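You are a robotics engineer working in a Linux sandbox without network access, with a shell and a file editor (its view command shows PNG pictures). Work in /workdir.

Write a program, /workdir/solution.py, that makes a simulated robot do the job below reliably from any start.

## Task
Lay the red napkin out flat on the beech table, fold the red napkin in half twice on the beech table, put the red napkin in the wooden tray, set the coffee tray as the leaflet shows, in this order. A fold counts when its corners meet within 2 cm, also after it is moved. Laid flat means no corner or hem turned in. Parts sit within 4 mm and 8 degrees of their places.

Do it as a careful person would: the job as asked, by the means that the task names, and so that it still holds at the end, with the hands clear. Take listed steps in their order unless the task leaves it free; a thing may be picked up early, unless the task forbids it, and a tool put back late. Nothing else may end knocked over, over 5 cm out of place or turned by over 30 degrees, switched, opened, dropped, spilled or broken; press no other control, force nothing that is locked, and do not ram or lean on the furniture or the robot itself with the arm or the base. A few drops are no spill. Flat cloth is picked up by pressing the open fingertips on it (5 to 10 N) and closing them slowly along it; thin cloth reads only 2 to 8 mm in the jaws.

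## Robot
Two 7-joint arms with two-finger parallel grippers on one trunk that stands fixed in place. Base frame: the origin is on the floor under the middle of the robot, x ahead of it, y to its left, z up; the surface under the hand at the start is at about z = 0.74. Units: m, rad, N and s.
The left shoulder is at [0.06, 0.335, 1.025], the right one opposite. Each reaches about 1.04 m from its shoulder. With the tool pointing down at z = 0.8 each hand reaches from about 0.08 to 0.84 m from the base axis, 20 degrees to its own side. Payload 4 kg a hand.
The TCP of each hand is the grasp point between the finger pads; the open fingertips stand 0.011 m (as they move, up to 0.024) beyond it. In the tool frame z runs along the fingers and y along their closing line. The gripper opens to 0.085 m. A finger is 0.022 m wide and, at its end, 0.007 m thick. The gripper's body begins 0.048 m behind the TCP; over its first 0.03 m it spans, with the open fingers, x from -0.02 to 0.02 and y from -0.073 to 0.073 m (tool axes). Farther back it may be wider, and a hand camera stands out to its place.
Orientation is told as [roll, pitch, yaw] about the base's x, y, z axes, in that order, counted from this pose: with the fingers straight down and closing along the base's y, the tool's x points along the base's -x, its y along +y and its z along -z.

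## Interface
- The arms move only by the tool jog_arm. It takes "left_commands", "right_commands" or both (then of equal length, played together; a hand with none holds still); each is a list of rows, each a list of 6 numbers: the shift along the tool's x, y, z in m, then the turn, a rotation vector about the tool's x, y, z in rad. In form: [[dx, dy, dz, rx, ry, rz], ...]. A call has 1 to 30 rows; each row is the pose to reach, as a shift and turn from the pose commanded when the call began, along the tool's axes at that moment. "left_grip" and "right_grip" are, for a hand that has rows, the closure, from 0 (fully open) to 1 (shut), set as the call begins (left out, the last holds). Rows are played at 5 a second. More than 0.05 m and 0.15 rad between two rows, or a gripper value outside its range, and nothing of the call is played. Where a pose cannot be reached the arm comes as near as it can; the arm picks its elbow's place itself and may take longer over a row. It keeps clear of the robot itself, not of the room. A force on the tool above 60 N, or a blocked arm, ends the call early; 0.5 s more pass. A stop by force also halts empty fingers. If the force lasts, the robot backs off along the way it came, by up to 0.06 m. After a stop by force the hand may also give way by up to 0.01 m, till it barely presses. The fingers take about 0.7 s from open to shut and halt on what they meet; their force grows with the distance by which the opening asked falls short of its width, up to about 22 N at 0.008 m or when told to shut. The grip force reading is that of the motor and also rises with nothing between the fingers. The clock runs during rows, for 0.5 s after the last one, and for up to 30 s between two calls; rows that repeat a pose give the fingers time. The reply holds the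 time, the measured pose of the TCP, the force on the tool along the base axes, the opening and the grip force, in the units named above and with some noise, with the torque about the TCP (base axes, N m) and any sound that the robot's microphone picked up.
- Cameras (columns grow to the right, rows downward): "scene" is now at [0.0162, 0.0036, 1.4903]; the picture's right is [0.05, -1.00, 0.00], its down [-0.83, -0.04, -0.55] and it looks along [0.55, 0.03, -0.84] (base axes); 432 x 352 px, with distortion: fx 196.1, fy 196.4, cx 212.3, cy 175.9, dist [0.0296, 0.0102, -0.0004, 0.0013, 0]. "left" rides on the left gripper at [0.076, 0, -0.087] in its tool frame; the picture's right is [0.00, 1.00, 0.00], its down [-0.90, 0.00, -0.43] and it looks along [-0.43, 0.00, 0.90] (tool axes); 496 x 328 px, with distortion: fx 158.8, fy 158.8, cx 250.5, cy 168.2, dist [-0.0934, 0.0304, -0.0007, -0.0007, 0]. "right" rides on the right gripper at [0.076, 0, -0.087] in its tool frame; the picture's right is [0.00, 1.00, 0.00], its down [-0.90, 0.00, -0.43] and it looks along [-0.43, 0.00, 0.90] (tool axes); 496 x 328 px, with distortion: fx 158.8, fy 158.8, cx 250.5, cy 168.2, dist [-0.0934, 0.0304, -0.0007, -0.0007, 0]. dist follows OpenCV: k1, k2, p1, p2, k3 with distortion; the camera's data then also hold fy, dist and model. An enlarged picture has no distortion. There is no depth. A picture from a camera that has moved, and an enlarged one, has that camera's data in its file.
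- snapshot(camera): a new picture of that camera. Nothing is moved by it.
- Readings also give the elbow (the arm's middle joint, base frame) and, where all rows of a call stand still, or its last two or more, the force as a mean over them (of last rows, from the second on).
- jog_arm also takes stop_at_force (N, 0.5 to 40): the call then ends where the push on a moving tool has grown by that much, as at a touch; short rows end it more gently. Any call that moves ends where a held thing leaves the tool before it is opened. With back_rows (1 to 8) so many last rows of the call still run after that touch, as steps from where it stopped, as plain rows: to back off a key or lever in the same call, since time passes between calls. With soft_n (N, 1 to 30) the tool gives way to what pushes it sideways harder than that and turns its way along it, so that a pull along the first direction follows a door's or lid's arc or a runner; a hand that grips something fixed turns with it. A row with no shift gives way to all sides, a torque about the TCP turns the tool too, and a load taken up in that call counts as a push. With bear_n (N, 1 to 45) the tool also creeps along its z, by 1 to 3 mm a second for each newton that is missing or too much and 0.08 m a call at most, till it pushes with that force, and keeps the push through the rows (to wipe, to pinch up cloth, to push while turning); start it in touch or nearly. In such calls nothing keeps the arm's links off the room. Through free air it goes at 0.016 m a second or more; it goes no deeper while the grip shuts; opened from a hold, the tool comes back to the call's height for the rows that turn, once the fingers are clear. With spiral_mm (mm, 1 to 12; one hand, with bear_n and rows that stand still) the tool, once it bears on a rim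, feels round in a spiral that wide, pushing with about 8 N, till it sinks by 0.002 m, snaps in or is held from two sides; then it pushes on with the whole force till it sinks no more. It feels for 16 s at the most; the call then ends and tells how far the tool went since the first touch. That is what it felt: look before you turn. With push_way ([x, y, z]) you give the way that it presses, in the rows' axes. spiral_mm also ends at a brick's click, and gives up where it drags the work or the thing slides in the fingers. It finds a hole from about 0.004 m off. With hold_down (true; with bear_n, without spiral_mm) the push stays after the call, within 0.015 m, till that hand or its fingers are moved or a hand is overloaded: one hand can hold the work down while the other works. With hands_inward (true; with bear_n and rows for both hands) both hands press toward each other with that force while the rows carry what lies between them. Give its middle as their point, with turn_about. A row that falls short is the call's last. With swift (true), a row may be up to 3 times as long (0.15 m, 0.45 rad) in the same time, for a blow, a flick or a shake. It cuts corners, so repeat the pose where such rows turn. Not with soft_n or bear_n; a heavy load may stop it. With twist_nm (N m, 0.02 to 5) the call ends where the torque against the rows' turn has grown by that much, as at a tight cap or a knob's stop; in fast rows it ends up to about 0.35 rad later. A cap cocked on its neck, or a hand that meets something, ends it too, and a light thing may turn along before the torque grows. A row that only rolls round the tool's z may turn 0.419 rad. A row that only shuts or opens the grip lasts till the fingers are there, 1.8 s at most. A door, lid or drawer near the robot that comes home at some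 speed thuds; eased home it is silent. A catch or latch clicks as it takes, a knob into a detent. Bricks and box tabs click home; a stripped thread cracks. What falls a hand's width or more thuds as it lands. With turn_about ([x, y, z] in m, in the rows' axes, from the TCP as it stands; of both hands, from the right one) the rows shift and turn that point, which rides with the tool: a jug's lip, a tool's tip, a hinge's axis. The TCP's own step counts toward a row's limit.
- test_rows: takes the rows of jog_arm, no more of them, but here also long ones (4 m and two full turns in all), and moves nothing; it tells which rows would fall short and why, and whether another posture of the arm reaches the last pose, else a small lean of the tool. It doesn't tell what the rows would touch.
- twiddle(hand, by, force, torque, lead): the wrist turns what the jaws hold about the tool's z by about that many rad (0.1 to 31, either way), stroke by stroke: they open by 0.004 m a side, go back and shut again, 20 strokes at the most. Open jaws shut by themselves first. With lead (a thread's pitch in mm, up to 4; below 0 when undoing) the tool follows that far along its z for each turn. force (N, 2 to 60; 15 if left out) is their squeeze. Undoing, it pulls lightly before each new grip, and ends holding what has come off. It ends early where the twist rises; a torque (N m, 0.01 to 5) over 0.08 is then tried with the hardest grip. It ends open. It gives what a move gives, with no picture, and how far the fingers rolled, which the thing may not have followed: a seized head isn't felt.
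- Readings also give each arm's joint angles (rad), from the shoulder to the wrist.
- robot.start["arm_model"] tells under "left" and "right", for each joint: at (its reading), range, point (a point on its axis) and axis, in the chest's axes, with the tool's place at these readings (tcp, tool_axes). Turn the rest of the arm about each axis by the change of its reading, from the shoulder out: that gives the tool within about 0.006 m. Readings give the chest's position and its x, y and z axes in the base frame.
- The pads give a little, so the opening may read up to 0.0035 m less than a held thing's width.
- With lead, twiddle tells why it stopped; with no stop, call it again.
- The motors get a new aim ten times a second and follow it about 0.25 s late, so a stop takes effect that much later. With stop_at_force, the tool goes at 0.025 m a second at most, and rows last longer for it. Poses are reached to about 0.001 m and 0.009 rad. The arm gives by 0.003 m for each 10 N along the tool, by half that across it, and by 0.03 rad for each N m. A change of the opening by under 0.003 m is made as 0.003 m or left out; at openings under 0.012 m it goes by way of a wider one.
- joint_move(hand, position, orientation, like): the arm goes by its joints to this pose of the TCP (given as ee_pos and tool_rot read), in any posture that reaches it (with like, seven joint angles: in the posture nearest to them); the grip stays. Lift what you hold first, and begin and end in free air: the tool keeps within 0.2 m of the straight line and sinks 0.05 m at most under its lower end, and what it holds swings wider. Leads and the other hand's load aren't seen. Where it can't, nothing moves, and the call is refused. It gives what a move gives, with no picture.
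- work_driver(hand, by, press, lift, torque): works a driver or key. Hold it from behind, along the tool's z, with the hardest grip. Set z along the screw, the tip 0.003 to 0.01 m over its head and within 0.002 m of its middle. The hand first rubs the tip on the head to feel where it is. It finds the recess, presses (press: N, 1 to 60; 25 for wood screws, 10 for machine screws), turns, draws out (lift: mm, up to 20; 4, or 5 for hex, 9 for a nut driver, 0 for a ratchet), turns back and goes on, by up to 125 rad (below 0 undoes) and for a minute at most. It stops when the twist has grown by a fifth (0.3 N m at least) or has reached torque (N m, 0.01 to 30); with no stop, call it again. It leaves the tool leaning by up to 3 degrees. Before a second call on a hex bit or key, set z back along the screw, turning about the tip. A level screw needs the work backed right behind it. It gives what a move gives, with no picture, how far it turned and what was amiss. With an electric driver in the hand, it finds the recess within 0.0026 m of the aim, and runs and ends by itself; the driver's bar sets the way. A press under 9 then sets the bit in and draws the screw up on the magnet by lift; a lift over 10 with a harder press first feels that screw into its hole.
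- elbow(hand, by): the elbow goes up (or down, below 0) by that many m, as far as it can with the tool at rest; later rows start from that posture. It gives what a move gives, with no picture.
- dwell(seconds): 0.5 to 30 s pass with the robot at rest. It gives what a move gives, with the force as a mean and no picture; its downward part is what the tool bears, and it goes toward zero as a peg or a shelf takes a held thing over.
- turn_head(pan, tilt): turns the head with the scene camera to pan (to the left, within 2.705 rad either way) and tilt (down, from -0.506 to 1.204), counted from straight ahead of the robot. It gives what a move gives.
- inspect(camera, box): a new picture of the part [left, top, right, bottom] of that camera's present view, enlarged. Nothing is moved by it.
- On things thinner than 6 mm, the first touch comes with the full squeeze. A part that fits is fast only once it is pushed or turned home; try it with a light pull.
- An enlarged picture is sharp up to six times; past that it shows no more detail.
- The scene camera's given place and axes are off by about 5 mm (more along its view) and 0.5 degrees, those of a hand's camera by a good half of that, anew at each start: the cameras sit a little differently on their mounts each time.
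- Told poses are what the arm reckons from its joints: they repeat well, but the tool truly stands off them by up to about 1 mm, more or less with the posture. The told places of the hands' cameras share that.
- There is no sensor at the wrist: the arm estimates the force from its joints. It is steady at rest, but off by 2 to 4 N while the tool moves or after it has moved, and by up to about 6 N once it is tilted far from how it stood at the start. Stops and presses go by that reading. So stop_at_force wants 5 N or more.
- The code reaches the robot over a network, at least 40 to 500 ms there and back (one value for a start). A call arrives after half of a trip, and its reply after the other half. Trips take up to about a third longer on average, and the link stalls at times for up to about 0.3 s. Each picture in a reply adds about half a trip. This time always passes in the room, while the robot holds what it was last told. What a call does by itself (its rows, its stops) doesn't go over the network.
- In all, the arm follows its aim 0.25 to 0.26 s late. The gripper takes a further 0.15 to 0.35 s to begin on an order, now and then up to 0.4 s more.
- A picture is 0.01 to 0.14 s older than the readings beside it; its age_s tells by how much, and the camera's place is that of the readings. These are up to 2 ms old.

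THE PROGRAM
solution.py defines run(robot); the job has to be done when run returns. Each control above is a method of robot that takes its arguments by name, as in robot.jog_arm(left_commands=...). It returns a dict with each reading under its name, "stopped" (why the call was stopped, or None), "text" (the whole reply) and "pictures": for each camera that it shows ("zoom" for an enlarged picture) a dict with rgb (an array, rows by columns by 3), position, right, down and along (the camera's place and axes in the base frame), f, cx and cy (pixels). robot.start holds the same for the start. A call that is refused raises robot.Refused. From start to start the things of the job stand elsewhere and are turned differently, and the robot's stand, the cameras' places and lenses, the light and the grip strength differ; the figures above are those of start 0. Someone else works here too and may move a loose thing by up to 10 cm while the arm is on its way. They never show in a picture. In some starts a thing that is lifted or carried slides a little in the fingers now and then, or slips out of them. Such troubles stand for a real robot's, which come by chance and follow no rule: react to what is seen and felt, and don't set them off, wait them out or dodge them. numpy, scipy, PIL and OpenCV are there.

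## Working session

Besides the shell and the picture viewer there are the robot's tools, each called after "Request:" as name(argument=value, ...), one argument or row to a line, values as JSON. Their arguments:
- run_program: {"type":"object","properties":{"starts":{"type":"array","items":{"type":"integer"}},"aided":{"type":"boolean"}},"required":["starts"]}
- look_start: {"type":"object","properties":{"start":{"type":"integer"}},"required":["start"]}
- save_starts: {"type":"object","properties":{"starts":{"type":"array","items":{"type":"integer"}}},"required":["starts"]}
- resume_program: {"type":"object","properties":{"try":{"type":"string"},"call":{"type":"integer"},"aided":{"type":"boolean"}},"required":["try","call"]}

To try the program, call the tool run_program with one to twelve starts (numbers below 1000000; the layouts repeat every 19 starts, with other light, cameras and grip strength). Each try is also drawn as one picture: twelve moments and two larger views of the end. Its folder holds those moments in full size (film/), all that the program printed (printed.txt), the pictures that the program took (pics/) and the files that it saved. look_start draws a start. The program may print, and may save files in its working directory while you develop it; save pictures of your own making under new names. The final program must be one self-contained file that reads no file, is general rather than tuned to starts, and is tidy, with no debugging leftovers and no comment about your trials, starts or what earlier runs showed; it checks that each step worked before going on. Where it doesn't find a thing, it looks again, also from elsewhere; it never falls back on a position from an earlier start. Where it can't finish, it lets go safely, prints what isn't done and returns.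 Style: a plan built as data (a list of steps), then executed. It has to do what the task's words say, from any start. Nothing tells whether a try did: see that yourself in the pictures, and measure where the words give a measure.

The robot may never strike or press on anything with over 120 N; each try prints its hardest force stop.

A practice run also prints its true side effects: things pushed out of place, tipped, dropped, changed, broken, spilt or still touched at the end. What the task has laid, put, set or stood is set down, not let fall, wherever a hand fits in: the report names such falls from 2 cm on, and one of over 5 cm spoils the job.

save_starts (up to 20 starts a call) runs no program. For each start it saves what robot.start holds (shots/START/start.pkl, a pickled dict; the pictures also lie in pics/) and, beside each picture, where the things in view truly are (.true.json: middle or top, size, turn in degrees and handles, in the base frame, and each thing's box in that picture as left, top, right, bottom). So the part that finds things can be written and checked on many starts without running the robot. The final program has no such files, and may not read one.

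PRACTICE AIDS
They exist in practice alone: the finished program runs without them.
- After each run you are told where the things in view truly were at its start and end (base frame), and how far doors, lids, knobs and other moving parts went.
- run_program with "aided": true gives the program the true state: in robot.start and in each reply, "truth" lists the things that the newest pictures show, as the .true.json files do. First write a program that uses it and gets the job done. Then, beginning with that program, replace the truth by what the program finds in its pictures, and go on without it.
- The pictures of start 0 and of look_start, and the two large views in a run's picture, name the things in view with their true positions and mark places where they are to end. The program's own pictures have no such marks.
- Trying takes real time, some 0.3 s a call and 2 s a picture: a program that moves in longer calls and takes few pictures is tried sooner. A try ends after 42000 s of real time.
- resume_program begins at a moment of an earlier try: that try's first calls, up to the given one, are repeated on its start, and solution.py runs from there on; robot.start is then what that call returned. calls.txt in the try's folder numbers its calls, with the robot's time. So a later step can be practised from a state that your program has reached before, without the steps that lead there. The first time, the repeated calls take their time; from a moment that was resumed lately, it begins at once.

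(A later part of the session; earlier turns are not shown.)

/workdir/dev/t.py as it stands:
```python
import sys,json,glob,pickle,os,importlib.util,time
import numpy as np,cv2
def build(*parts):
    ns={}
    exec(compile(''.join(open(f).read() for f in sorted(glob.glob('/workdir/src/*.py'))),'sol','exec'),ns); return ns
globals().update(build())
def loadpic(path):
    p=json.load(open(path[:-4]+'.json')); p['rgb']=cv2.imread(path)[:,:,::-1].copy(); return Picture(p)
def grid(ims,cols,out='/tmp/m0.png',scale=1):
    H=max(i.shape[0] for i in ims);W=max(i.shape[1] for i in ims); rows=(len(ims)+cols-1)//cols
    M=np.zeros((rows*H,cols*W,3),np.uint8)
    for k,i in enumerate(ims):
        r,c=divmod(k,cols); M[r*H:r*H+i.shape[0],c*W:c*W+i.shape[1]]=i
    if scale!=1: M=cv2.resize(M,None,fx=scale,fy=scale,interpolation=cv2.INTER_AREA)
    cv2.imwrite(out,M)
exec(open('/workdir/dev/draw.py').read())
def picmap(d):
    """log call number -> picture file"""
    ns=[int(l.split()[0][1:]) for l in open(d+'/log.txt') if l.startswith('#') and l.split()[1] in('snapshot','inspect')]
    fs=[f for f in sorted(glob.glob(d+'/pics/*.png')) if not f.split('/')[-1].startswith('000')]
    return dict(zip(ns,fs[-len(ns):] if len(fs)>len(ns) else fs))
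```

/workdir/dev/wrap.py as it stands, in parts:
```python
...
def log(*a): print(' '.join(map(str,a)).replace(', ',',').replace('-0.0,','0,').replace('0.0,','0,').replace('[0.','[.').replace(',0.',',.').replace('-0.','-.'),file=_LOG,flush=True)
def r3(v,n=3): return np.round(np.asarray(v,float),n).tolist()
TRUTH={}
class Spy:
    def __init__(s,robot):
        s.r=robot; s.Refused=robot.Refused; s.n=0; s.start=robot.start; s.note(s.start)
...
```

```bash
cd /workdir && cat src/55_coffee.py dev/wrapc.py dev/ec.py dev/m.py dev/mock.py
```

```text
# ---------------------------------------------------------------- finding the coffee things

PART_TRAYS = ("crockery tray", "coffee tray")
SEATS = {"cup": ("saucer", 0.005), "lid": ("dish", 0.023)}   # what these stand on, and how high above its foot

# Upright cylinders that cover each part: how far along the part's x, the radius and the height.
HULLS = {"saucer": [(0, 0.046, 0.020)], "cup": [(0, 0.0285, 0.055), (0.037, 0.009, 0.050)],
         "tumbler": [(0, 0.025, 0.072)], "dish": [(0, 0.027, 0.027)],
         "lid": [(0, 0.0275, 0.018), (0, 0.018, 0.028), (0, 0.007, 0.046)],
         "bottle": [(0, 0.015, 0.060), (0, 0.008, 0.080)]}


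def hand_points(gap):
    """Points on the outside of the fingers, the hand's body and its camera, in the tool's axes."""
    finger = ((0, 0), (0.008, 0), (0.008, 0.015), (0.011, 0.03), (0.022, 0.04), (0.031, 0.05), (0.033, 0.075))
    return np.array([(x, sense * (gap / 2 + out), fingertip(gap) - back)
                     for out, back in finger for sense in (1, -1) for x in (-0.012, 0, 0.012)]
                    + [(x, y, -0.065) for x in (-0.03, 0.03, 0.065, 0.10) for y in (-0.025, 0, 0.025)]
                    + [(x, y, z) for x in (-0.045, 0.045) for y in (-0.045, 0.045) for z in (-0.12, -0.2)])


def cylinders(parts):
    """Rows of x, y, top and radius."""
    return [(*part.place((along, 0, height)), radius) for part in parts for along, radius, height in HULLS[part.name]]


def obstacles(job, name):
    return cylinders(part for part in job.parts.values() if part.name != name)


def strain(job, tool, outline, posts):
    """How ill a pose suits the right arm: not at all if it is within reach and the outline clears these cylinders."""
    reach = wrist_reach("right", tool)
    points = tool[:3] + outline @ axes_of(tool).T
    xy, z = points[:, :2], points[:, 2]
    things = job.room.things
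    room = np.min([things["leaflet"].outside_by(xy) + 0.3 * (z - TABLE_Z) - 0.01]
                  + [np.maximum(np.abs(things[tray].outside_by(xy)), z - FLOOR_Z) for tray in PART_TRAYS]
                  + [np.maximum(length(xy - (x, y)) - radius, z - top) for x, y, top, radius in posts])
    beyond = max(WRIST_NEAREST + 0.005 - reach, reach - 0.68, 0.28 - length(wrist_of(tool)[:2]), 0)
    return (beyond / 0.015) ** 2 + (max(0.015 - room, 0) / 0.012) ** 2 + 3 * (not yaw_allowed("right", tool))


def stand_over(job, xy, z):
    """Hold the right hand's camera nearly over this place, at a yaw that suits the arm."""
    rig = job.rig
    now = rig.aim["right"]

    def cost(tool):
        near_leaflet = job.room.things["leaflet"].outside_by(hand_discs(tool)[:2]).min()
        return (50 * max(wrist_reach("right", tool) - 0.66, 0) + 3 * (not yaw_allowed("right", tool))
                + 30 * max(0.03 - near_leaflet, 0) + 0.1 * abs(tool[5] - now[5]))

    tool = min((pose(xy + 0.05 * unit(yaw), z, yaw) for yaw in np.radians(np.arange(-300, 1, 30))), key=cost)
    rig.dash({"right": [shifted(now, max(0.90 - now[2], 0)), leaned_into_reach("right", tool)]}, {"right": FULL_GAP})


def floor_under(job, name, xy):
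    """The height of a part's foot if it stands here."""
    base, rise = SEATS.get(name, (None, 0))
    if base in job.parts and length(job.parts[base].foot[:2] - xy) < 0.015:
        return job.parts[base].foot[2] + rise
    on_tray = min(job.room.things[tray].outside_by(xy) for tray in PART_TRAYS) < 0.005
    return FLOOR_Z if on_tray else TABLE_Z


def look_over(job, xy):
    """Note where the parts that are not yet set stand about this place. Returns those that show."""
    stand_over(job, xy, 0.98)
    view = View(job.rig.snapshot("right"), 0.8)
    for name in job.parts_set:
        view.blank(job.parts[name].bounds(0.002))
    feet = at_height(xy + lattice(np.eye(2) * 0.003, 60), FLOOR_Z)
    found = parts_in(view, feet, set(SHAPES) - set(job.parts_set))
    for name, part in found.items():
        part.axes = upright(job.parts[name].turn if name in job.parts else job.room.things["crockery tray"].yaw)
    job.parts.update(found)
    return found


def close_view(job, part, margin=0.015):
    return View(job.rig.enlarge("right", part.bounds(margin)), 1.2)


def look_closely(job, rough):
    """The part's exact pose, from two pictures taken near where it is thought to be, or None."""
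    rig, name = job.rig, rough.name
    stand_over(job, rough.foot[:2], 0.91)
    views = [close_view(job, rough, 0.025)]
    rig.dash({"right": shifted(rig.aim["right"], xy=-0.07 * unit(rig.aim["right"][5]))})
    views.append(close_view(job, rough, 0.025))
    foot = at_height(rough.foot[:2], floor_under(job, name, rough.foot[:2]))
    part = Part(name, foot, upright(rough.turn)).fitted(views, 0.012)
    leaning = part.fitted(views, 0.001, free=5)
    if leaning.tilt > np.radians(5) and leaning.score > part.score + 0.03:
        part = leaning
    if part.score < part.shape.least:
        return None
    if part.shape.period:
        part = part.with_marks_found(views)
    job.parts[name] = part
    return part


def find_part(job, name):
    """Look for a part on the crockery tray, then where it was last, then all round."""
    crockery, tray = (job.room.things[tray].centre for tray in PART_TRAYS)
    last = [job.parts[name].foot[:2]] if name in job.parts else []
    around = [centre + (0, aside) for centre in (crockery, tray) for aside in (0.18, -0.18)]
    for xy in (crockery, *last, tray, crockery + (0.12, 0), *around):
        found = look_over(job, xy)
        part = look_closely(job, found[name]) if name in found else None
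        if part:
            return part
    raise StepFailed(f"the {name} is not to be seen")


def track_coffee_tray(job):
    """Bring the copper tray's place up to date if its rim shows elsewhere. Tells whether it shows at all."""
    things = job.room.things
    tray, score = tray_in(View(job.rig.snapshot("right"), 0.8), things["coffee tray"], 0.11)
    if score > 0.55 and length(tray.corners() - things["coffee tray"].corners()).max() > 0.012:
        things["coffee tray"] = tray
    return score > 0.55


def rings_in(picture, tray):
    """The rings that show, each as its place on the tray and its pixel."""
    found = [(local, ring_in(picture, tray.place(local), radius, 0.014)) for local, radius in RINGS.values()]
    return [(local, picture.project(at_height(xy, FLOOR_Z))) for local, xy in found if xy is not None]


def gauge_camera(job):
    """See the copper tray's rings from three sides. That tells where the tray is and how the right camera sits."""
    rig, things = job.rig, job.room.things
    for _ in range(3):
        sightings = []
        for yaw in (-np.pi / 2, -np.pi, -0.3):
            rig.dash({"right": pose(things["coffee tray"].centre + 0.04 * unit(yaw), 0.93, yaw)})
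            track_coffee_tray(job)
            tray = things["coffee tray"]
            picture = rig.enlarge("right", at_height(tray.corners(), FLOOR_Z))
            if len(rings_in(picture, tray)) < 3 <= len(rings_in(picture, Box(tray.centre, tray.yaw + np.pi, tray.size))):
                tray.yaw += np.pi
            sightings += [(picture, *ring) for ring in rings_in(picture, tray)]

        def misfit(guess):
            box = Box(guess[:2], guess[2], tray.size)
            off = [picture.corrected(guess[3:]).project(at_height(box.place(local), FLOOR_Z)) - pixel
                   for picture, local, pixel in sightings]
            return np.concatenate([np.ravel(off) / 0.4, guess[3:6] / 0.003, guess[6:] / 0.005])

        if len(sightings) >= 9:
            fit = least_squares(misfit, [*tray.centre, tray.yaw, *np.zeros(6)], x_scale=0.001)
            if fit.fun[:-6].std() < 2:
                things["coffee tray"] = Box(fit.x[:2], fit.x[2], tray.size)
                rig.camera_error["right"] = fit.x[3:]
                return
    raise StepFailed("the rings on the coffee tray are not to be seen")


# ---------------------------------------------------------------- setting the coffee tray

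# For each part: its width in the jaws, the opening to come with, the radius and the height of the point to take it
# by, how far the tool leans outward there, and into how many ways to grip it a full turn is divided.
HOLDS = {"saucer": (0.003, 0.014, 0.0456, 0.0203, 0.68, 48), "cup": (0.057, 0.073, 0.0, 0.040, 0.0, 48),
         "tumbler": (0.048, 0.064, 0.0, 0.055, 0.0, 10), "dish": (0.054, 0.067, 0.0, 0.022, 0.0, 48),
         "lid": (0.0124, 0.030, 0.0, 0.040, 0.0, 24), "bottle": (0.030, 0.042, 0.0, 0.047, 0.0, 48)}
FINGER_OVERLAP = 0.010   # how far the fingertips go past that point


class Grip:
    """A way to hold a part: the tool's pose in the part's own axes."""

    def __init__(self, name, yaw, pitch):
        self.width, self.opening, radius, height, lean, _ = HOLDS[name]
        self.yaw, self.pitch = yaw, pitch
        straight = axes_of(pose((0, 0), 0, yaw, roll=-lean))
        self.axes = straight @ Rotation.from_rotvec((0, pitch, 0)).as_matrix()
        self.position = (at_height(radius * unit(yaw + np.pi / 2), height)
                         + (FINGER_OVERLAP - fingertip(self.width)) * self.axes[:, 2])
        self.way_out = -straight[:, 2] * (SHAPES[name].height - height + FINGER_OVERLAP + 0.015)

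    def tool(self, part, clear=False):
        """The tool's pose on the part, or just clear of it."""
        tool = pose_from(part.place(self.position + clear * self.way_out), part.axes @ self.axes, 0.0)
        middle = middle_yaw("right", wrist_of(tool))
        tool[5] = middle + wrap(tool[5] - middle)
        return tool

    def held(self, name, tool):
        """The part's pose while the tool holds it."""
        axes = axes_of(tool) @ self.axes.T
        return Part(name, tool[:3] - axes @ self.position, axes)

    def holds(self, gap):
        return gap > max(self.width - 0.008, 0.001)


def place_of(job, name):
    """The pose that the leaflet gives a part."""
    tray = job.room.things["coffee tray"]
    if name in SEATS:
        base, rise = SEATS[name]
        return Part(name, job.parts[base].place((0, 0, rise)), upright(tray.yaw))
    return Part(name, at_height(tray.place(RINGS[name][0]), FLOOR_Z), upright(tray.yaw))


def choose_grip(job, part, goal):
    """The grip that suits both places best, and how much a plain round part is to be turned from its old lie."""
    _, opening, _, _, lean, ways = HOLDS[part.name]
    yaws, outline = 2 * np.pi * np.arange(ways) / ways, hand_points(opening)
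    twists = wrap(yaws[None, :] - yaws[:, None])
    posts = {where: obstacles(job, part.name) + cylinders([where])[1:] * (part.name == "cup") for where in (part, goal)}
    options = []
    for pitch in [0.0] if lean else np.linspace(-0.3, 0.3, 7):
        grips = [Grip(part.name, yaw, pitch) for yaw in yaws]
        here, there = (np.array([strain(job, grip.tool(where), outline, posts[where]) for grip in grips])
                       for where in (part, goal))
        costs = here[:, None] + there + (100 if part.shape.period else 1) * np.abs(twists) + 0.5 * abs(pitch)
        costs += 0.02 * np.abs([grip.tool(part)[5] + 1.0 for grip in grips])[:, None]
        first, last = np.unravel_index(np.argmin(costs), costs.shape)
        options.append((costs[first, last], grips[first], twists[first, last]))
    return min(options, key=lambda option: option[0])[1:]


def pick_up(job, part, grip):
    """Close the jaws on the part, if it is still there. Tells whether they hold it."""
    rig, clear = job.rig, grip.tool(part, clear=True)
    rig.dash({"right": shifted(clear, max(0.90 - clear[2], 0.0))}, {"right": grip.opening})
    rig.move({"right": clear}, speed=0.15, rest=1)
    seen = part.fitted([close_view(job, part)], 0.008)
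    if seen.score < 0.6 * part.shape.least or length(seen.foot - part.foot) > 0.004:
        return False
    if rig.move({"right": grip.tool(part)}, speed=0.025, rest=1, stop_at_force=8):
        rig.stay(["right"], gap=max(grip.width - 0.012, 0.0), rows=3)
        if grip.holds(rig.gap("right")) and rig.gap("right") < grip.width + 0.006:
            return True
        rig.stay(["right"], gap=grip.opening)
    rig.move({"right": clear}, speed=0.08)
    return False


def carry(job, part, grip, places):
    """Carry the part over these tool places, as low as is safe. Tells whether it is still held."""
    rig, start, posts = job.rig, job.rig.aim["right"], obstacles(job, part.name)
    load = Part(part.name, (0, 0, 0), np.eye(3)).bounds(0.016 if part.name == "cup" else 0.0)
    outline = np.concatenate([hand_points(grip.width), (load - grip.position) @ grip.axes])

    def route(z):
        return [shifted(tool, z - tool[2]) for tool in (start, *places)]

    def worst(z):
        return max(strain(job, tool, outline, posts)
                   for first, last in itertools.pairwise(route(z)) for tool in np.linspace(first, last, 12))

    lowest = max(tool[2] for tool in places) + 0.03
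    height = min(lowest + np.arange(0, 0.1, 0.01), key=lambda z: worst(z) + z)
    rig.move({"right": route(height)[:1]}, speed=0.08)
    if grip.holds(rig.gap("right")):
        rig.move({"right": route(height)[1:2]}, speed=0.15, spin=0.6, rest=1)
    job.parts[part.name] = grip.held(part.name, rig.aim["right"])
    return grip.holds(rig.gap("right"))


def sight_place(job, name):
    """Look at the ring or the part that this part is to stand on. Tells whether it is where it was thought."""
    rig, tray, goal = job.rig, job.room.things["coffee tray"], place_of(job, name)
    if name in SEATS:
        base = job.parts[SEATS[name][0]]
        seen = base.fitted([close_view(job, base)], 0.010)
        xy = seen.foot[:2] if seen.score > 0.6 * base.shape.least else None
    else:
        xy = ring_in(rig.enlarge("right", goal.bounds(0.015)), goal.foot[:2], RINGS[name][1], 0.014)
    if xy is None:
        return False
    shift = xy - goal.foot[:2]
    if length(shift) > 0.002:
        tray.centre += shift
        for other in job.parts_set:
            job.parts[other].foot[:2] += shift
    return True


def put_down(job, part, grip, twist):
    """Carry the part to its place, stand it there and let go."""
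    rig = job.rig

    def goal():
        place = place_of(job, part.name)
        return Part(part.name, place.foot, place.axes @ upright(twist))

    for _ in range(3):
        tool = grip.tool(goal())
        if not carry(job, part, grip, [shifted(tool, xy=0.055 * unit(tool[5])), tool]):
            return
        if sight_place(job, part.name):
            break
        rig.move({"right": shifted(rig.aim["right"], 0.06)}, speed=0.12, rest=1)
        track_coffee_tray(job)
    tool = grip.tool(goal())
    rig.move({"right": [shifted(tool, rig.aim["right"][2] - tool[2]), shifted(tool, 0.022)]}, speed=0.12, rest=1)
    if rig.move({"right": shifted(tool, 0.005)}, speed=0.025, stop_at_force=6):
        rig.move({"right": shifted(tool, -0.001)}, speed=0.008, rest=1, stop_at_force=6)
    job.parts[part.name] = grip.held(part.name, rig.aim["right"])
    rig.stay(["right"], gap=grip.opening, rows=2)
    clear = grip.tool(job.parts[part.name], clear=True)
    if not rig.move({"right": clear}, speed=0.06):
        rig.move({"right": clear}, speed=0.06)


def sits_at(part, goal, slack=1.0):
    """Whether a part stands at its place, with room to spare for the camera's error."""
    turn = wrap(part.turn - goal.turn, part.shape.period) if part.shape.period else 0.0
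    return (length(part.foot - goal.foot) < 0.0025 * slack and abs(turn) < np.radians(5) * slack
            and part.tilt < np.radians(5) * slack)


def set_part(job, name):
    """Bring one part to its place on the coffee tray, and see that it stands there."""
    job.park_left_hand()
    part = None
    for attempt in range(6):
        part = part or find_part(job, name)
        grip, twist = choose_grip(job, part, place_of(job, name))
        if pick_up(job, part, grip):
            put_down(job, part, grip, twist)
        part = look_closely(job, job.parts[name])
        if part and sits_at(part, place_of(job, name), 1.0 + 0.12 * attempt):
            job.parts_set.append(name)
            return
    raise StepFailed(f"the {name} would not stand at its place")

# ---- coffee logging
FULL={'saucer':'coffee saucer','cup':'guest cup','tumbler':'small water tumbler','dish':'brass sweet dish','lid':'domed dish lid','bottle':'lemon cologne bottle'}
def true_foot(k):
    t=TRUTH.get(FULL[k])
    if not t: return None
    y=np.radians(t['yaw']); return np.r_[t['centre'][:2]-0.010*unit(y)*(k=="cup"),t['foot_top_z'][0]],y,t['tilt']
def vs_truth(p):
    t=true_foot(p.name); o='%s sc%.2f tilt%.0f'%(p.name,p.score,np.degrees(p.tilt))
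    if t is None: return o+' at %s turn %.0f'%(r3(p.foot,4),np.degrees(p.turn))
    return o+' err%s turn%+.0f Ttilt%s'%(r3(1000*(p.foot-t[0]),1),np.degrees(wrap(p.turn-t[1])),t[2])
def true_tray():
    t=TRUTH.get('copper coffee tray'); return t and Box(t['centre'][:2],np.radians(t['yaw']),(0.25,0.15))
_QUIET=[0]
def _wrap(name,after):
    f=globals()[name]
    def g(*a,**k):
        o=f(*a,**k); after(o,*a); return o
    globals()[name]=g
_fitted=Part.fitted
def fitted(self,views,reach,free=2):
    o=_fitted(self,views,reach,free)
    if reach!=0.002: log('  fit',len(views),free,vs_truth(o))
    return o
Part.fitted=fitted
_marks=Part.with_marks_found
def marks(self,views):
    o=_marks(self,views); log('  marks %.2f'%getattr(self,'mark_score',-1),vs_truth(o)); return o
Part.with_marks_found=marks
_wrap('look_over',lambda o,job,xy: log('OVER',r3(xy),[vs_truth(p) for p in o.values()]))
_wrap('look_closely',lambda o,job,r: log('CLOSE',r.name,o and vs_truth(o),o and 'goal off %s'%r3(1000*(o.foot-place_of(job,r.name).foot),1)))
_wrap('choose_grip',lambda o,job,p,g: log('GRIP',p.name,'yaw',round(np.degrees(o[0].yaw)),'pitch',r3(o[0].pitch),'twist',r3(o[1])))
_wrap('pick_up',lambda o,job,p,g: log('PICK',p.name,o,job.rig.gap('right')))
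def _tray(job):
    b=job.room.things['coffee tray']; t=true_tray(); return t and (r3(1000*(b.centre-t.centre),1),round(np.degrees(b.yaw-t.yaw),1))
_wrap('gauge_camera',lambda o,job: log('GAUGE',r3(1000*job.rig.camera_error['right'],1),_tray(job)))
_wrap('track_coffee_tray',lambda o,job: log('TRACK',o,_tray(job)))
_wrap('ring_in',lambda o,P,xy,r,reach: log('  ring',r,None if o is None else r3(1000*(o-xy),1)))
def _sight(o,job,name):
    p=job.parts[name]; log('SIGHT',name,o,_tray(job)); 
    if IN_HAND:
        v=close_view(job,p); log('  inhand expected',vs_truth(p),'score there %.2f'%p.shape.match(p.foot[None],p.axes[None],[v])[0]); p.fitted([v],0.003,5)
_wrap('sight_place',_sight)
IN_HAND=True
def verdict():
    t=true_tray()
    for k in FULL:
        f=true_foot(k)
        if f and t:
            ring=RINGS[SEATS.get(k,(k,))[0]][0]
            print(k,r3(1000*(t.local(f[0][:2])-ring),1),f[0][2],round(np.degrees(wrap(f[1]-t.yaw))),f[2],end='; ')
SPREADS=5
def run(robot):
    job=Job(Spy(robot))
    try:
        survey(job); job.park_left_hand(); gauge_camera(job)
        for name in ("saucer","cup","tumbler","dish","lid","bottle"):
            log('=====',name); set_part(job,name)
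    except StepFailed as e: print(e); log(e)
    except Exception: log(_tb.format_exc()); print(_tb.format_exc()[-300:])
    stand_over(job,job.room.things['coffee tray'].centre,0.98); job.rig.snapshot('right'); verdict()
import sys; sys.path.insert(0,'/workdir/dev')
import mock,glob,numpy as np
n=int(sys.argv[1]); naps=[sorted(glob.glob(f'/workdir/runs/{a}/pics/*_zoom.png'))[int(b)] for a,b in (x.split(':') for x in sys.argv[2:])]
m=mock.Mock(n,naps); mock.S['TRUTH'].update(m.T); mock.S['run'](m)
"""kinematic mock with planar pictures: catches exceptions, row limits and reach faults"""
import sys,os,json,glob,pickle,random,numpy as np,cv2
from scipy.spatial.transform import Rotation as Rot
os.makedirs('/tmp/mock',exist_ok=True); os.chdir('/tmp/mock'); open('log.txt','w').close()
S={}; exec(compile(open('/workdir/solution.py').read(),'/workdir/solution.py','exec'),S)
def loadp(path):
    p=json.load(open(path[:-4]+'.json')); p['rgb']=cv2.imread(path)[:,:,::-1].copy(); return p
class Refused(Exception): pass
class Mock:
    Refused=Refused
    def __init__(s,n,naps):
        s.start=pickle.load(open(f'/workdir/shots/{n}/start.pkl','rb')); s.st=dict(s.start); s.naps=naps; s.k=0
        s.T={t['name']:t for t in json.load(open(f'/workdir/shots/{n}/pics/000_scene.true.json'))['things']}
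        s.v=S['TopView'](S['Picture'](s.start['pictures']['scene']),(0,-0.9),(1,0.9),0.001,0.748)
        s.bg=(s.v.rgb-4).copy(); W=s.T['wooden tray']; s.wm=S['Box'](W['centre'][:2],np.radians(W['yaw']),(0.26,0.26)).outside_by(s.v.xy)<0
        s.sprite=s.bg[s.wm]; s.wood=np.median(s.bg[(s.v.xy[...,0]>0.28)&(s.v.xy[...,0]<0.6)&(abs(s.v.xy[...,1])<0.5)],0)
        s.bg[s.wm]=s.wood; s.bg[(np.linalg.norm(s.v.xy-s.T["red napkin"]["centre"][:2],axis=-1)<0.15)&(s.v.xy[...,0]<0.55)]=s.wood
        s.ws=np.zeros(2); s.hold=False; s.t=0
        s.pose={h:(np.array(s.st[h+'_ee_pos']),S['axes_of'](np.r_[0,0,0,s.st[h+'_tool_rot']])) for h in('left','right')}
    def world(s):
        im=s.bg.copy(); r,c=np.nonzero(s.wm); im[r-int(s.ws[0]*1000),c-int(s.ws[1]*1000)]=s.sprite
        f=s.naps[s.k%len(s.naps)]; v=S['TopView'](S['Picture'](loadp(f)),(0.2,-0.2),(0.6,0.3)); c=S['Cloth'](v,v.xy[...,0]>0)
        r,q=np.nonzero(c.mask); d=(c.middle-[0.38,0.03])*1000; w=np.median(v.rgb[~c.mask],0)
        im[r+400+int(d[0]),q+600+int(d[1])]=(v.rgb[c.mask]-4)*s.wood/w
        return np.clip(im,0,255).astype(np.uint8)
    def reply(s):
        o=dict(s.st,stopped=None,text='',time=round(s.t,1)); o.pop('pictures',None)
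        for h,(p,R) in s.pose.items(): o[h+'_ee_pos']=p.tolist(); o[h+'_tool_rot']=Rot.from_matrix(R@np.diag([-1,1,-1.])).as_euler('xyz').tolist()
        return o
    def jog_arm(s,**k):
        m=3 if k.get('swift') else 1
        assert not(k.get('swift') and 'bear_n' in k)
        for h in('left','right'):
            if h+'_commands' not in k: continue
            rows=np.array(k[h+'_commands']); assert 1<=len(rows)<=30; p,R=s.pose[h]; prev=np.zeros(6)
            for r in rows:
                assert np.linalg.norm(r[:3]-prev[:3])<=0.05*m,(r,prev); assert (Rot.from_rotvec(prev[3:]).inv()*Rot.from_rotvec(r[3:])).magnitude()<=0.15*m,(r,prev); prev=r
                q=p+R@r[:3]; w=q-0.31*(R@Rot.from_rotvec(r[3:]).as_matrix())[:,2]; d=np.linalg.norm(w-[0.06,0.335*S['SIDE'][h],1.025])
                if not 0.245<d<0.72: print('reach',h,q.round(3),round(d,3))
            if h+'_grip' in k:
                g=0.085*(1-k[h+'_grip']); was=s.st[h+'_finger_gap']; s.hold=h=='left' and g==0 and abs(p[2]-0.776)<0.002
                if g>0.015 and 0<was<0.002 and h=='left': s.k+=1
                s.st[h+'_finger_gap']=max(g,0.006 if s.hold else 0.0015)
            if s.hold and h=='left': s.ws+=(R@rows[-1,:3])[:2]
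            s.pose[h]=(p+R@rows[-1,:3],R@Rot.from_rotvec(rows[-1,3:]).as_matrix())
        s.t+=len(rows)/5+0.7; return s.reply()
    def cam(s,c):
        d=dict(s.start['pictures'][c]); d['dist']=None
        if c!='scene':
            p,R=s.pose[c]; d.update(position=p+R@[.076,0,-.087],right=R@[0,1,0],down=R@[-.903,0,-.43],along=R@[-.43,0,.903])
        d['fy']=d['f']; return d
    def render(s,d,W,H):
        u,v=np.meshgrid(np.arange(W),np.arange(H)); ray=((u-d['cx'])/d['f'])[...,None]*d['right']+((v-d['cy'])/d['f'])[...,None]*d['down']+np.array(d['along'])
        X=d['position']+ray*((0.744-d['position'][2])/np.minimum(ray[...,2:],-1e-3))
        d['rgb']=S['sample'](cv2.GaussianBlur(s.world(),(0,0),0.8),s.v.pixel(X[...,:2])); return d
    def snapshot(s,camera):
        d=s.cam(camera); H,W=d['rgb'].shape[:2]; return dict(s.reply(),pictures={camera:s.render(d,W,H)})
    def inspect(s,camera,box):
        d=s.cam(camera); H,W=d['rgb'].shape[:2]; k=min(W/(box[2]-box[0]),H/(box[3]-box[1]))
        d.update(f=d['f']*k,fy=d['f']*k,cx=(d['cx']-box[0])*k,cy=(d['cy']-box[1])*k)
        return dict(s.reply(),pictures={'zoom':s.render(d,int(k*(box[2]-box[0])),int(k*(box[3]-box[1])))})
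    def turn_head(s,**k): return s.reply()
    def dwell(s,**k): return s.reply()
    def joint_move(s,hand,position,orientation,like=None):
        s.pose[hand]=(np.array(position),S['axes_of'](np.r_[0,0,0,orientation])); s.st[hand+'_joint angles']=like; return s.reply()
if __name__=='__main__':
    n=int(sys.argv[1]); naps=[sorted(glob.glob(f'/workdir/runs/{a}/pics/*_zoom.png'))[int(b)] for a,b in (x.split(':') for x in sys.argv[2:])]
    S['run'](Mock(n,naps))
```

View /tmp/m0.png

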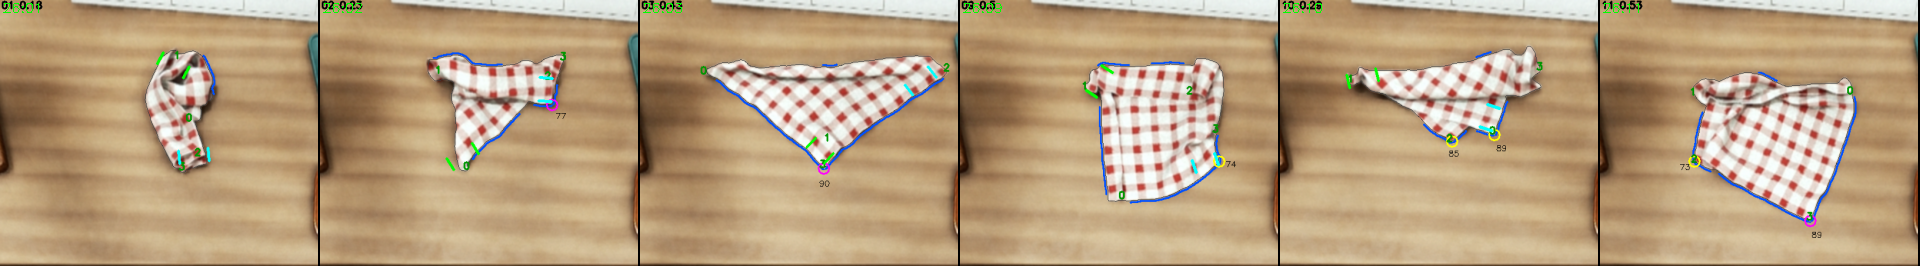

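```bash
cd /workdir && python3 dev/cyc.py 016 26,33,21 | cut -c1-200; cat dev/zs.py; ls runs | tr '\n' ' '
```

```text
== 26
01 c19 a.19 k0 op0.18  w1 t1.35 fold+fold |[2.9, 4.8] |0.111 [2.4, 3.3] [reach] |STR 0.133 [2.4, 3.3] !stopped in row 3 (ri |0.121 [2.4, 3.3]
02 c33 a.25 k1 op0.23  w1 t-.68 fold+corner |[2.9, 2.4] |0.142 [2.9, 2.4] |STR 0.347 [2.9, 2.9] |0.348 [2.9, 2.9]
03 c47 a.43 k1 op0.43  w1 t-.60 corner+hem |[2.4, 6.8] |0.177 [2.0, 7.3] |STR 0.198 [2.0, 7.7] !stopped in row 1 (ri |0.194 [2.0, 7.3]
04 c61 a.78 k2 op0.76 BC w-1 t-.07 corner+corner |[2.0, 2.4] |0.252 [2.0, 2.4] |STR 0.264 [2.0, 1.5] |0.262 [2.0, 1.5]
05 c75 a.88 k2 op0.88 BC w1 t0.02 corner+corner |[4.4, 2.0] |0.253 [1.5, 2.0] |STR 0.263 [1.5, 2.0] |0.263 [1.5, 2.0]
06 c89 a.97 k2 op0.96  w1 t0.06 corner+hem |[2.0, 9.7] |0.219 [2.0, 9.7] |STR 0.229 [2.0, 9.7] !stopped in row 1 (le |0.225 [2.0, 9.7]
07 c103 a.85 k2 op0.83  w1 t-.03 hem+corner |[3.3, 2.4] |0.202 [2.0, 2.4] |STR 0.218 [2.0, 2.4] !stopped in row 1 (le |0.208 [2.0, 2.4]
08 c117 a.73 k1 op0.72  w1 t-1.45 hem+hem |[2.9, 4.4] |0.148 [2.0, 2.9] |STR 0.153 [2.0, 2.9] !stopped in row 1 (ri |0.15 [2.0, 2.9]
09 c131 a.50 k1 op0.5  w1 t0.66 fold+corner |[8.4, 2.4] |0.212 [8.4, 2.4] |STR 0.347 [8.4, 2.4] !stopped in row 2 (le |0.339 [8.4, 2.4]
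10 c146 a.30 k2 op0.29  w1 t0.30 fold+corner |[2.0, 3.5] |0.195 [2.0, 2.4] |STR 0.213 [2.0, 2.4] !stopped in row 1 (le |0.206 [2.0, 2.4]
11 c160 a.55 k2 op0.53 
== 33
01 c19 a.26 k1 op0.27  w1 t-1.28 corner+fold |[3.3, 3.3] |0.184 [2.0, 3.3] |STR 0.277 [2.0, 3.3] !stopped in row 2 (ri |0.269 [2.0, 3.3]
02 c33 a.40 k3 op0.4  w1 t0.26 fold+corner |[2.0, 2.3] |0.221 [2.0, 2.3] |STR 0.254 [2.0, 2.3] !stopped in row 1 (le |0.241 [2.0, 2.3]
03 c47 a.86 k4 op0.86 BC w-1 t0.13 corner+corner |[2.0, 2.6] |0.254 [2.0, 2.3] |STR 0.262 [2.0, 2.3] |0.263 [2.0, 2.6]
04 c61 a.95 k4 op0.97  |SMOOTH[0.0, 0.0] |SMOOTH[0.0, 0.0]
05 c71 a.97 k4 op0.99  [STEP flat]
06 c73 a.97 k4 op0.99 fold+fold |[2.0, 2.0] |0.262 [2.0, 2.0]
07 c84 a.55 k5 op0.55  [FAILED the first fold is not true]
08 c86 a.55 k5 op0.55 BC w-1 t-.13 corner+corner |[2.3, 2.6] |0.263 [2.3, 2.3] |0.262 [2.3, 2.3]
09 c99 a.52 k3 op0.53  w1 t-.01 corner+corner |[2.3, 4.0] |0.255 [2.0, 2.3] |STR 0.264 [2.0, 2.3] !stopped in row 1 (le |0.255 [2.0, 2.3]
10 c114 a.41 k0 op0.44  w1 t-.02 hem+hem |[4.0, 3.3] |0.135 [2.6, 3.3] |STR 0.138 [2.6, 2.6] !stopped in row 1 (le |0.134 [2.6, 2.6]
11 c128 a.36 k1 op0.38  w1 t-1.05 corner+fold |[2.0, 5.6] |0.184 [2.0, 2.6] |STR 0.201 [2.0, 2.6] !stopped in row 1 (ri |0.196 [2.0, 2.6]
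12 c142 a.23 k2 op0.24  w1 t0.00 corner |[4.0] | [2.6] | [3.6]
13 c154 a.36 k0 op0.37  w1 t1.21 fold+hem |[3.6, 5.3] |0.184 [3.6, 2.6] |STR 0.229 [3.6, 2.6] !stopped in row 1 (le |0.221 [3.6, 2.6]
14 c168 a.37 k2 op0.39  w1 t-.31 corner+fold |[2.0, 4.0] |0.226 [2.0, 2.6] |STR 0.272 [2.0, 2.6] !stopped in row 1 (le |0.266 [2.0, 2.6]
15 c183 a.33 k2 op0.34 
== 21
01 c19 a.20 k2 op0.21  w1 t0.00 corner |[2.4] | [2.4] | [2.4]
02 c31 a.35 k1 op0.35  w1 t-1.81 corner+hem |[2.0, 5.5] |0.144 [2.0, 0.0] !stopped in row 3 (ri |0.148 [2.0, 0.0] | [0.0] | [2.0]
03 c46 a.25 k0 op0.25  w1 t1.30 fold+fold |[3.5, 3.3] |0.152 [3.5, 2.9] |STR 0.164 [3.3, 2.4] !stopped in row 1 (le |0.161 [3.3, 2.4]
04 c60 a.30 k0 op0.31  w1 t0.14 fold+fold |[5.9, 2.9] |0.144 [3.3, 2.9] |STR 0.181 [3.3, 2.9] !stopped in row 1 (le |0.175 [2.9, 2.9]
05 c74 a.63 k2 op0.62 BC w-1 t-.10 corner+corner |[2.4, 2.0] |0.238 [2.4, 2.0] |STR 0.263 [2.4, 2.0] |0.262 [2.4, 2.0]
06 c88 a.82 k3 op0.8 BC w1 t-1.55 corner+corner |[3.3, 3.3] |0.193 [2.0, 2.0] |STR 0.231 [2.0, 2.0] !stopped in row 1 (le |0.225 [2.0, 2.0]
07 c102 a.85 k2 op0.84  w1 t1.47 corner+hem |[2.0, 2.0] |0.208 [2.0, 2.0] |STR 0.221 [2.0, 2.0] !stopped in row 1 (ri |0.215 [2.0, 2.0]
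08 c116 a.96 k2 op0.93 BC w1 t-1.50 corner+corner |[2.0, 2.0] |0.256 [2.0, 2.0] |STR 0.261 [2.0, 2.0] |0.264 [2.0, 2.0]
09 c130 a.99 k3 op0.98 BC w1 t-1.55 corner+corner |[3.3, 2.0] |0.256 [2.0, 2.0] |STR 0.262 [2.0, 2.0] |0.265 [2.0, 2.0]
10 c144 a.01 k4 op0.99  [STEP flat]
11 c146 a.01 k4 op0.99 fold+fold |[2.0, 2.0] |0.266 [2.0, 2.0]
12 c157 a.51 k3 op0.53  [STEP fold1]
13 c159 a.52 k3 op0.53 fold+fold [reach] NOTNEAR
14 c162 a.52 k3 op0.53 fold+fold |[2.9, 3.5] |0.123 [2.9, 3.5] |0.124 [2.9, 3.5] |0.123 [2.9, 3.5]
15 c178 a.26 k2 op0.26  [STEP fold2 (0.072,.008,10)]
16 c180 a.26 k2 op0.26 fold |[3.3] | [3.3] | [3.3]
17 c197 a.26 k2 op0.26 
"""zs.py run cols scale start:tag ... : raw top views (no marks) with true corners"""
import sys; exec(open('/workdir/dev/t.py').read())
import re
def looks(run,s):
    d=f'/workdir/runs/{run}_start{s}'; pm=picmap(d); out={}; L=open(d+'/log.txt').read().split('\n')
    for i,l in enumerate(L):
        if l.startswith('LOOK'):
            w=l.split(); t=L[i+1].split(); out[w[1]]=(pm[int(w[3])],eval(t[4]) if t and t[0]=='TRUE' else None,t[2] if t else '')
    return out
if __name__=='__main__':
    run,cols,sc=sys.argv[1],int(sys.argv[2]),float(sys.argv[3]); ims=[]
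    for a in sys.argv[4:]:
        s,tag=a.split(':'); f,C,op=looks(run,s)[tag]; P=loadpic(f); c=np.mean(C,0)[:2] if float(op)>0.7 else None
        if c is None: c=P.position[:2]+P.axes[2,:2]*(0.74-P.position[2])/P.axes[2,2]; c=np.array([0.39,c[1]])
        v=TopView(P,c-0.175,c+0.175,0.001/sc); o=np.clip(v.rgb[...,::-1]-4,0,255).astype(np.uint8).copy()
        for i,q in enumerate(C): cv2.circle(o,ip(v.pixel(np.array(q[:2]))),2,(0,200,0),-1)
        cv2.putText(o,a+' '+op+' z'+','.join('%d'%(1000*q[2]-740) for q in C),(2,12),0,0.45,(0,0,0),1); ims.append(o)
    grid(ims,cols)
002_start0 003_start0 003_start11 003_start2 003_start6 004_start0 004_start10 004_start12 004_start14 004_start2 004_start3 004_start4 004_start5 004_start7 004_start9 005_start0 005_start1 005_start10 005_start11 005_start13 005_start16 005_start17 005_start2 005_start3 005_start5 005_start8 005_start9 006_start11 007_start0 007_start1 007_start10 007_start11 007_start15 007_start16 007_start18 007_start2 007_start3 007_start5 007_start8 007_start9 008_start11 009_start11 010_start11 011_start11 012_start11 013_start11 014_start11 015_start100 015_start102 015_start103 015_start104 015_start105 015_start106 015_start109 015_start111 015_start95 015_start97 015_start98 015_start99 016_start19 016_start21 016_start22 016_start23 016_start25 016_start26 016_start28 016_start30 016_start31 016_start33 016_start34 016_start37 017_start33 018_start33 019_start33 020_start33 021_start33 
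```

```bash
cd /workdir && cat > /tmp/q.py <<'E'
import re,glob,numpy as np
for H in 'LR':
    Q=[]
    for f in glob.glob('runs/016_start*/log.txt'):
        for l in open(f):
            for m in re.finditer(H+r' (\[.*?\]) (\[.*?\]) F\[.*?\] gap \S+ q(\[.*?\])',l):
                p=eval(m[1]); 
                if abs(p[2]-1.02)<0.003 and abs(p[0]-.42)<0.003: Q.append(eval(m[3]))
    Q=np.array(Q); print(H,len(Q)); print(np.percentile(Q,[0,2,10,50,90,98,100],axis=0).round(1))
E
python3 /tmp/q.py; grep -h -E "^(ROOM|SIDES)" runs/016_start*/log.txt | cut -c1-200 | head -24; grep -c join runs/016_start*/log.txt | tr '\n' ' '
```

```text
L 149
[[-2.8 -0.4 -2.5  1.3 -0.4  1.2  0.2]
 [-2.6 -0.2 -2.3  1.7 -0.2  1.2  0.6]
 [-1.1  0.2 -1.8  1.7 -0.1  1.2  0.7]
 [-0.8  0.3 -1.2  1.7  0.3  1.2  1.3]
 [ 0.1  0.9  0.   1.8  0.8  1.7  1.7]
 [ 0.5  1.   0.6  1.8  0.9  1.8  2. ]
 [ 0.6  1.2  0.7  1.8  1.   2.1  2.2]]
R 139
[[-2.2 -0.3 -2.   1.7 -0.3  1.2  0.5]
 [-0.9  0.2 -1.8  1.7 -0.1  1.2  0.5]
 [-0.8  0.2 -1.7  1.7  0.   1.2  0.6]
 [-0.6  0.2 -0.9  1.7  0.2  1.2  1.2]
 [ 0.1  0.8  0.   1.8  0.7  1.5  1.4]
 [ 0.8  0.8  0.8  1.8  0.8  1.6  1.6]
 [ 0.8  0.9  0.8  1.8  0.8  1.7  1.9]]
ROOM 0.2099999999999999 0.6425000000000001 {'crockery tray': ([.52,-.302],-78),'wooden tray': ([.396,.235],-120),'leaflet': ([.745,-.057],-82),'coffee tray': ([.308,-.265],-94)} {'left': [0,-1.2,3.0,0
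SIDES (np.float64(-.13557275818671252),np.float64(0.29705395676645385))
ROOM 0.20950000000000002 0.546 {'crockery tray': ([.528,-.41],-78),'wooden tray': ([.387,.294],-92),'leaflet': ([.669,-.024],-86),'coffee tray': ([.304,-.446],-90)} {'left': [2.3,-1.5,2.8,0,0,.0],'rig
SIDES (np.float64(-.25819846327324925),np.float64(0.24180153672675078))
ROOM 0.254 0.602 {'crockery tray': ([.568,-.362],-78),'wooden tray': ([.516,.258],-88),'leaflet': ([.774,.008],-86),'coffee tray': ([.356,-.366],-90)} {'left': [.2,1.5,2.3,0,0,.0],'right': [-.5,-1.8,7
SIDES (np.float64(-.21019846327324918),np.float64(0.2898015367267509))
ROOM 0.20599999999999996 0.5539999999999999 {'crockery tray': ([.52,-.406],-80),'wooden tray': ([.428,.194],-62),'leaflet': ([.746,-.037],-84),'coffee tray': ([.304,-.378],-90)} {'left': [.8,-2.0,6.2,
SIDES (np.float64(-.2530000000000001),np.float64(0.21515730686701964))
ROOM 0.2064999999999999 0.593 {'crockery tray': ([.52,-.351],-78),'wooden tray': ([.404,.305],-89),'leaflet': ([.714,.025],-90),'coffee tray': ([.304,-.279],-88)} {'left': [-.8,.5,4.0,0,0,.0],'right':
SIDES (np.float64(-.15145868436992546),np.float64(0.33587132765217637))
ROOM 0.20149999999999996 0.6439999999999999 {'crockery tray': ([.516,-.308],-78),'wooden tray': ([.448,.244],-78),'leaflet': ([.721,.026],-94),'coffee tray': ([.296,-.292],-94)} {'left': [3.5,.8,4.0,0
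SIDES (np.float64(-.15619846327324913),np.float64(0.3434154735698664))
ROOM 0.20149999999999996 0.6469999999999998 {'crockery tray': ([.52,-.309],-78),'wooden tray': ([.416,.299],-56),'leaflet': ([.741,.017],-94),'coffee tray': ([.304,-.337],-86)} {'left': [-1.2,1.2,7.2,
SIDES (np.float64(-.15719846327324918),np.float64(0.296319555741022))
ROOM 0.20450000000000002 0.6389999999999999 {'crockery tray': ([.518,-.317],-78),'wooden tray': ([.406,.383],-88),'leaflet': ([.68,.093],-94),'coffee tray': ([.298,-.285],-92)} {'left': [-.5,2.0,7.8,0
SIDES (np.float64(-.1574586843699255),np.float64(0.3425413156300744))
ROOM 0.20149999999999996 0.6444999999999999 {'crockery tray': ([.516,-.308],-78),'wooden tray': ([.456,.3],-77),'leaflet': ([.753,.012],-88),'coffee tray': ([.304,-.292],-94)} {'left': [-2.0,-1.5,3.5,
SIDES (np.float64(-.15569846327324918),np.float64(0.34061981462452695))
ROOM 0.2059999999999999 0.546 {'crockery tray': ([.528,-.398],-76),'wooden tray': ([.376,.29],-104),'leaflet': ([.741,-.134],-80),'coffee tray': ([.304,-.362],-84)} {'left': [-.8,-.5,4.8,0,0,.0],'righ
SIDES (np.float64(-.22984512833389192),np.float64(0.24057525535787247))
ROOM 0.20499999999999996 0.6499999999999999 {'crockery tray': ([.527,-.31],-78),'wooden tray': ([.431,.234],-86),'leaflet': ([.725,.068],-94),'coffee tray': ([.311,-.306],-90)} {'left': [-1.2,1.0,5.0,
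SIDES (np.float64(-.15819846327324913),np.float64(0.3443015367267509))
ROOM 0.244 0.6499999999999999 {'crockery tray': ([.562,-.314],-78),'wooden tray': ([.43,.29],-102),'leaflet': ([.776,.026],-90),'coffee tray': ([.346,-.29],-92)} {'left': [-.8,3.5,6.0,0,0,.0],'right':
SIDES (np.float64(-.16219846327324913),np.float64(0.33780153672675084))
runs/016_start19/log.txt:1 runs/016_start21/log.txt:0 runs/016_start22/log.txt:2 runs/016_start23/log.txt:2 runs/016_start25/log.txt:1 runs/016_start26/log.txt:0 runs/016_start28/log.txt:1 runs/016_start30/log.txt:2 runs/016_start31/log.txt:1 runs/016_start33/log.txt:2 runs/016_start34/log.txt:0 runs/016_start37/log.txt:0 
```

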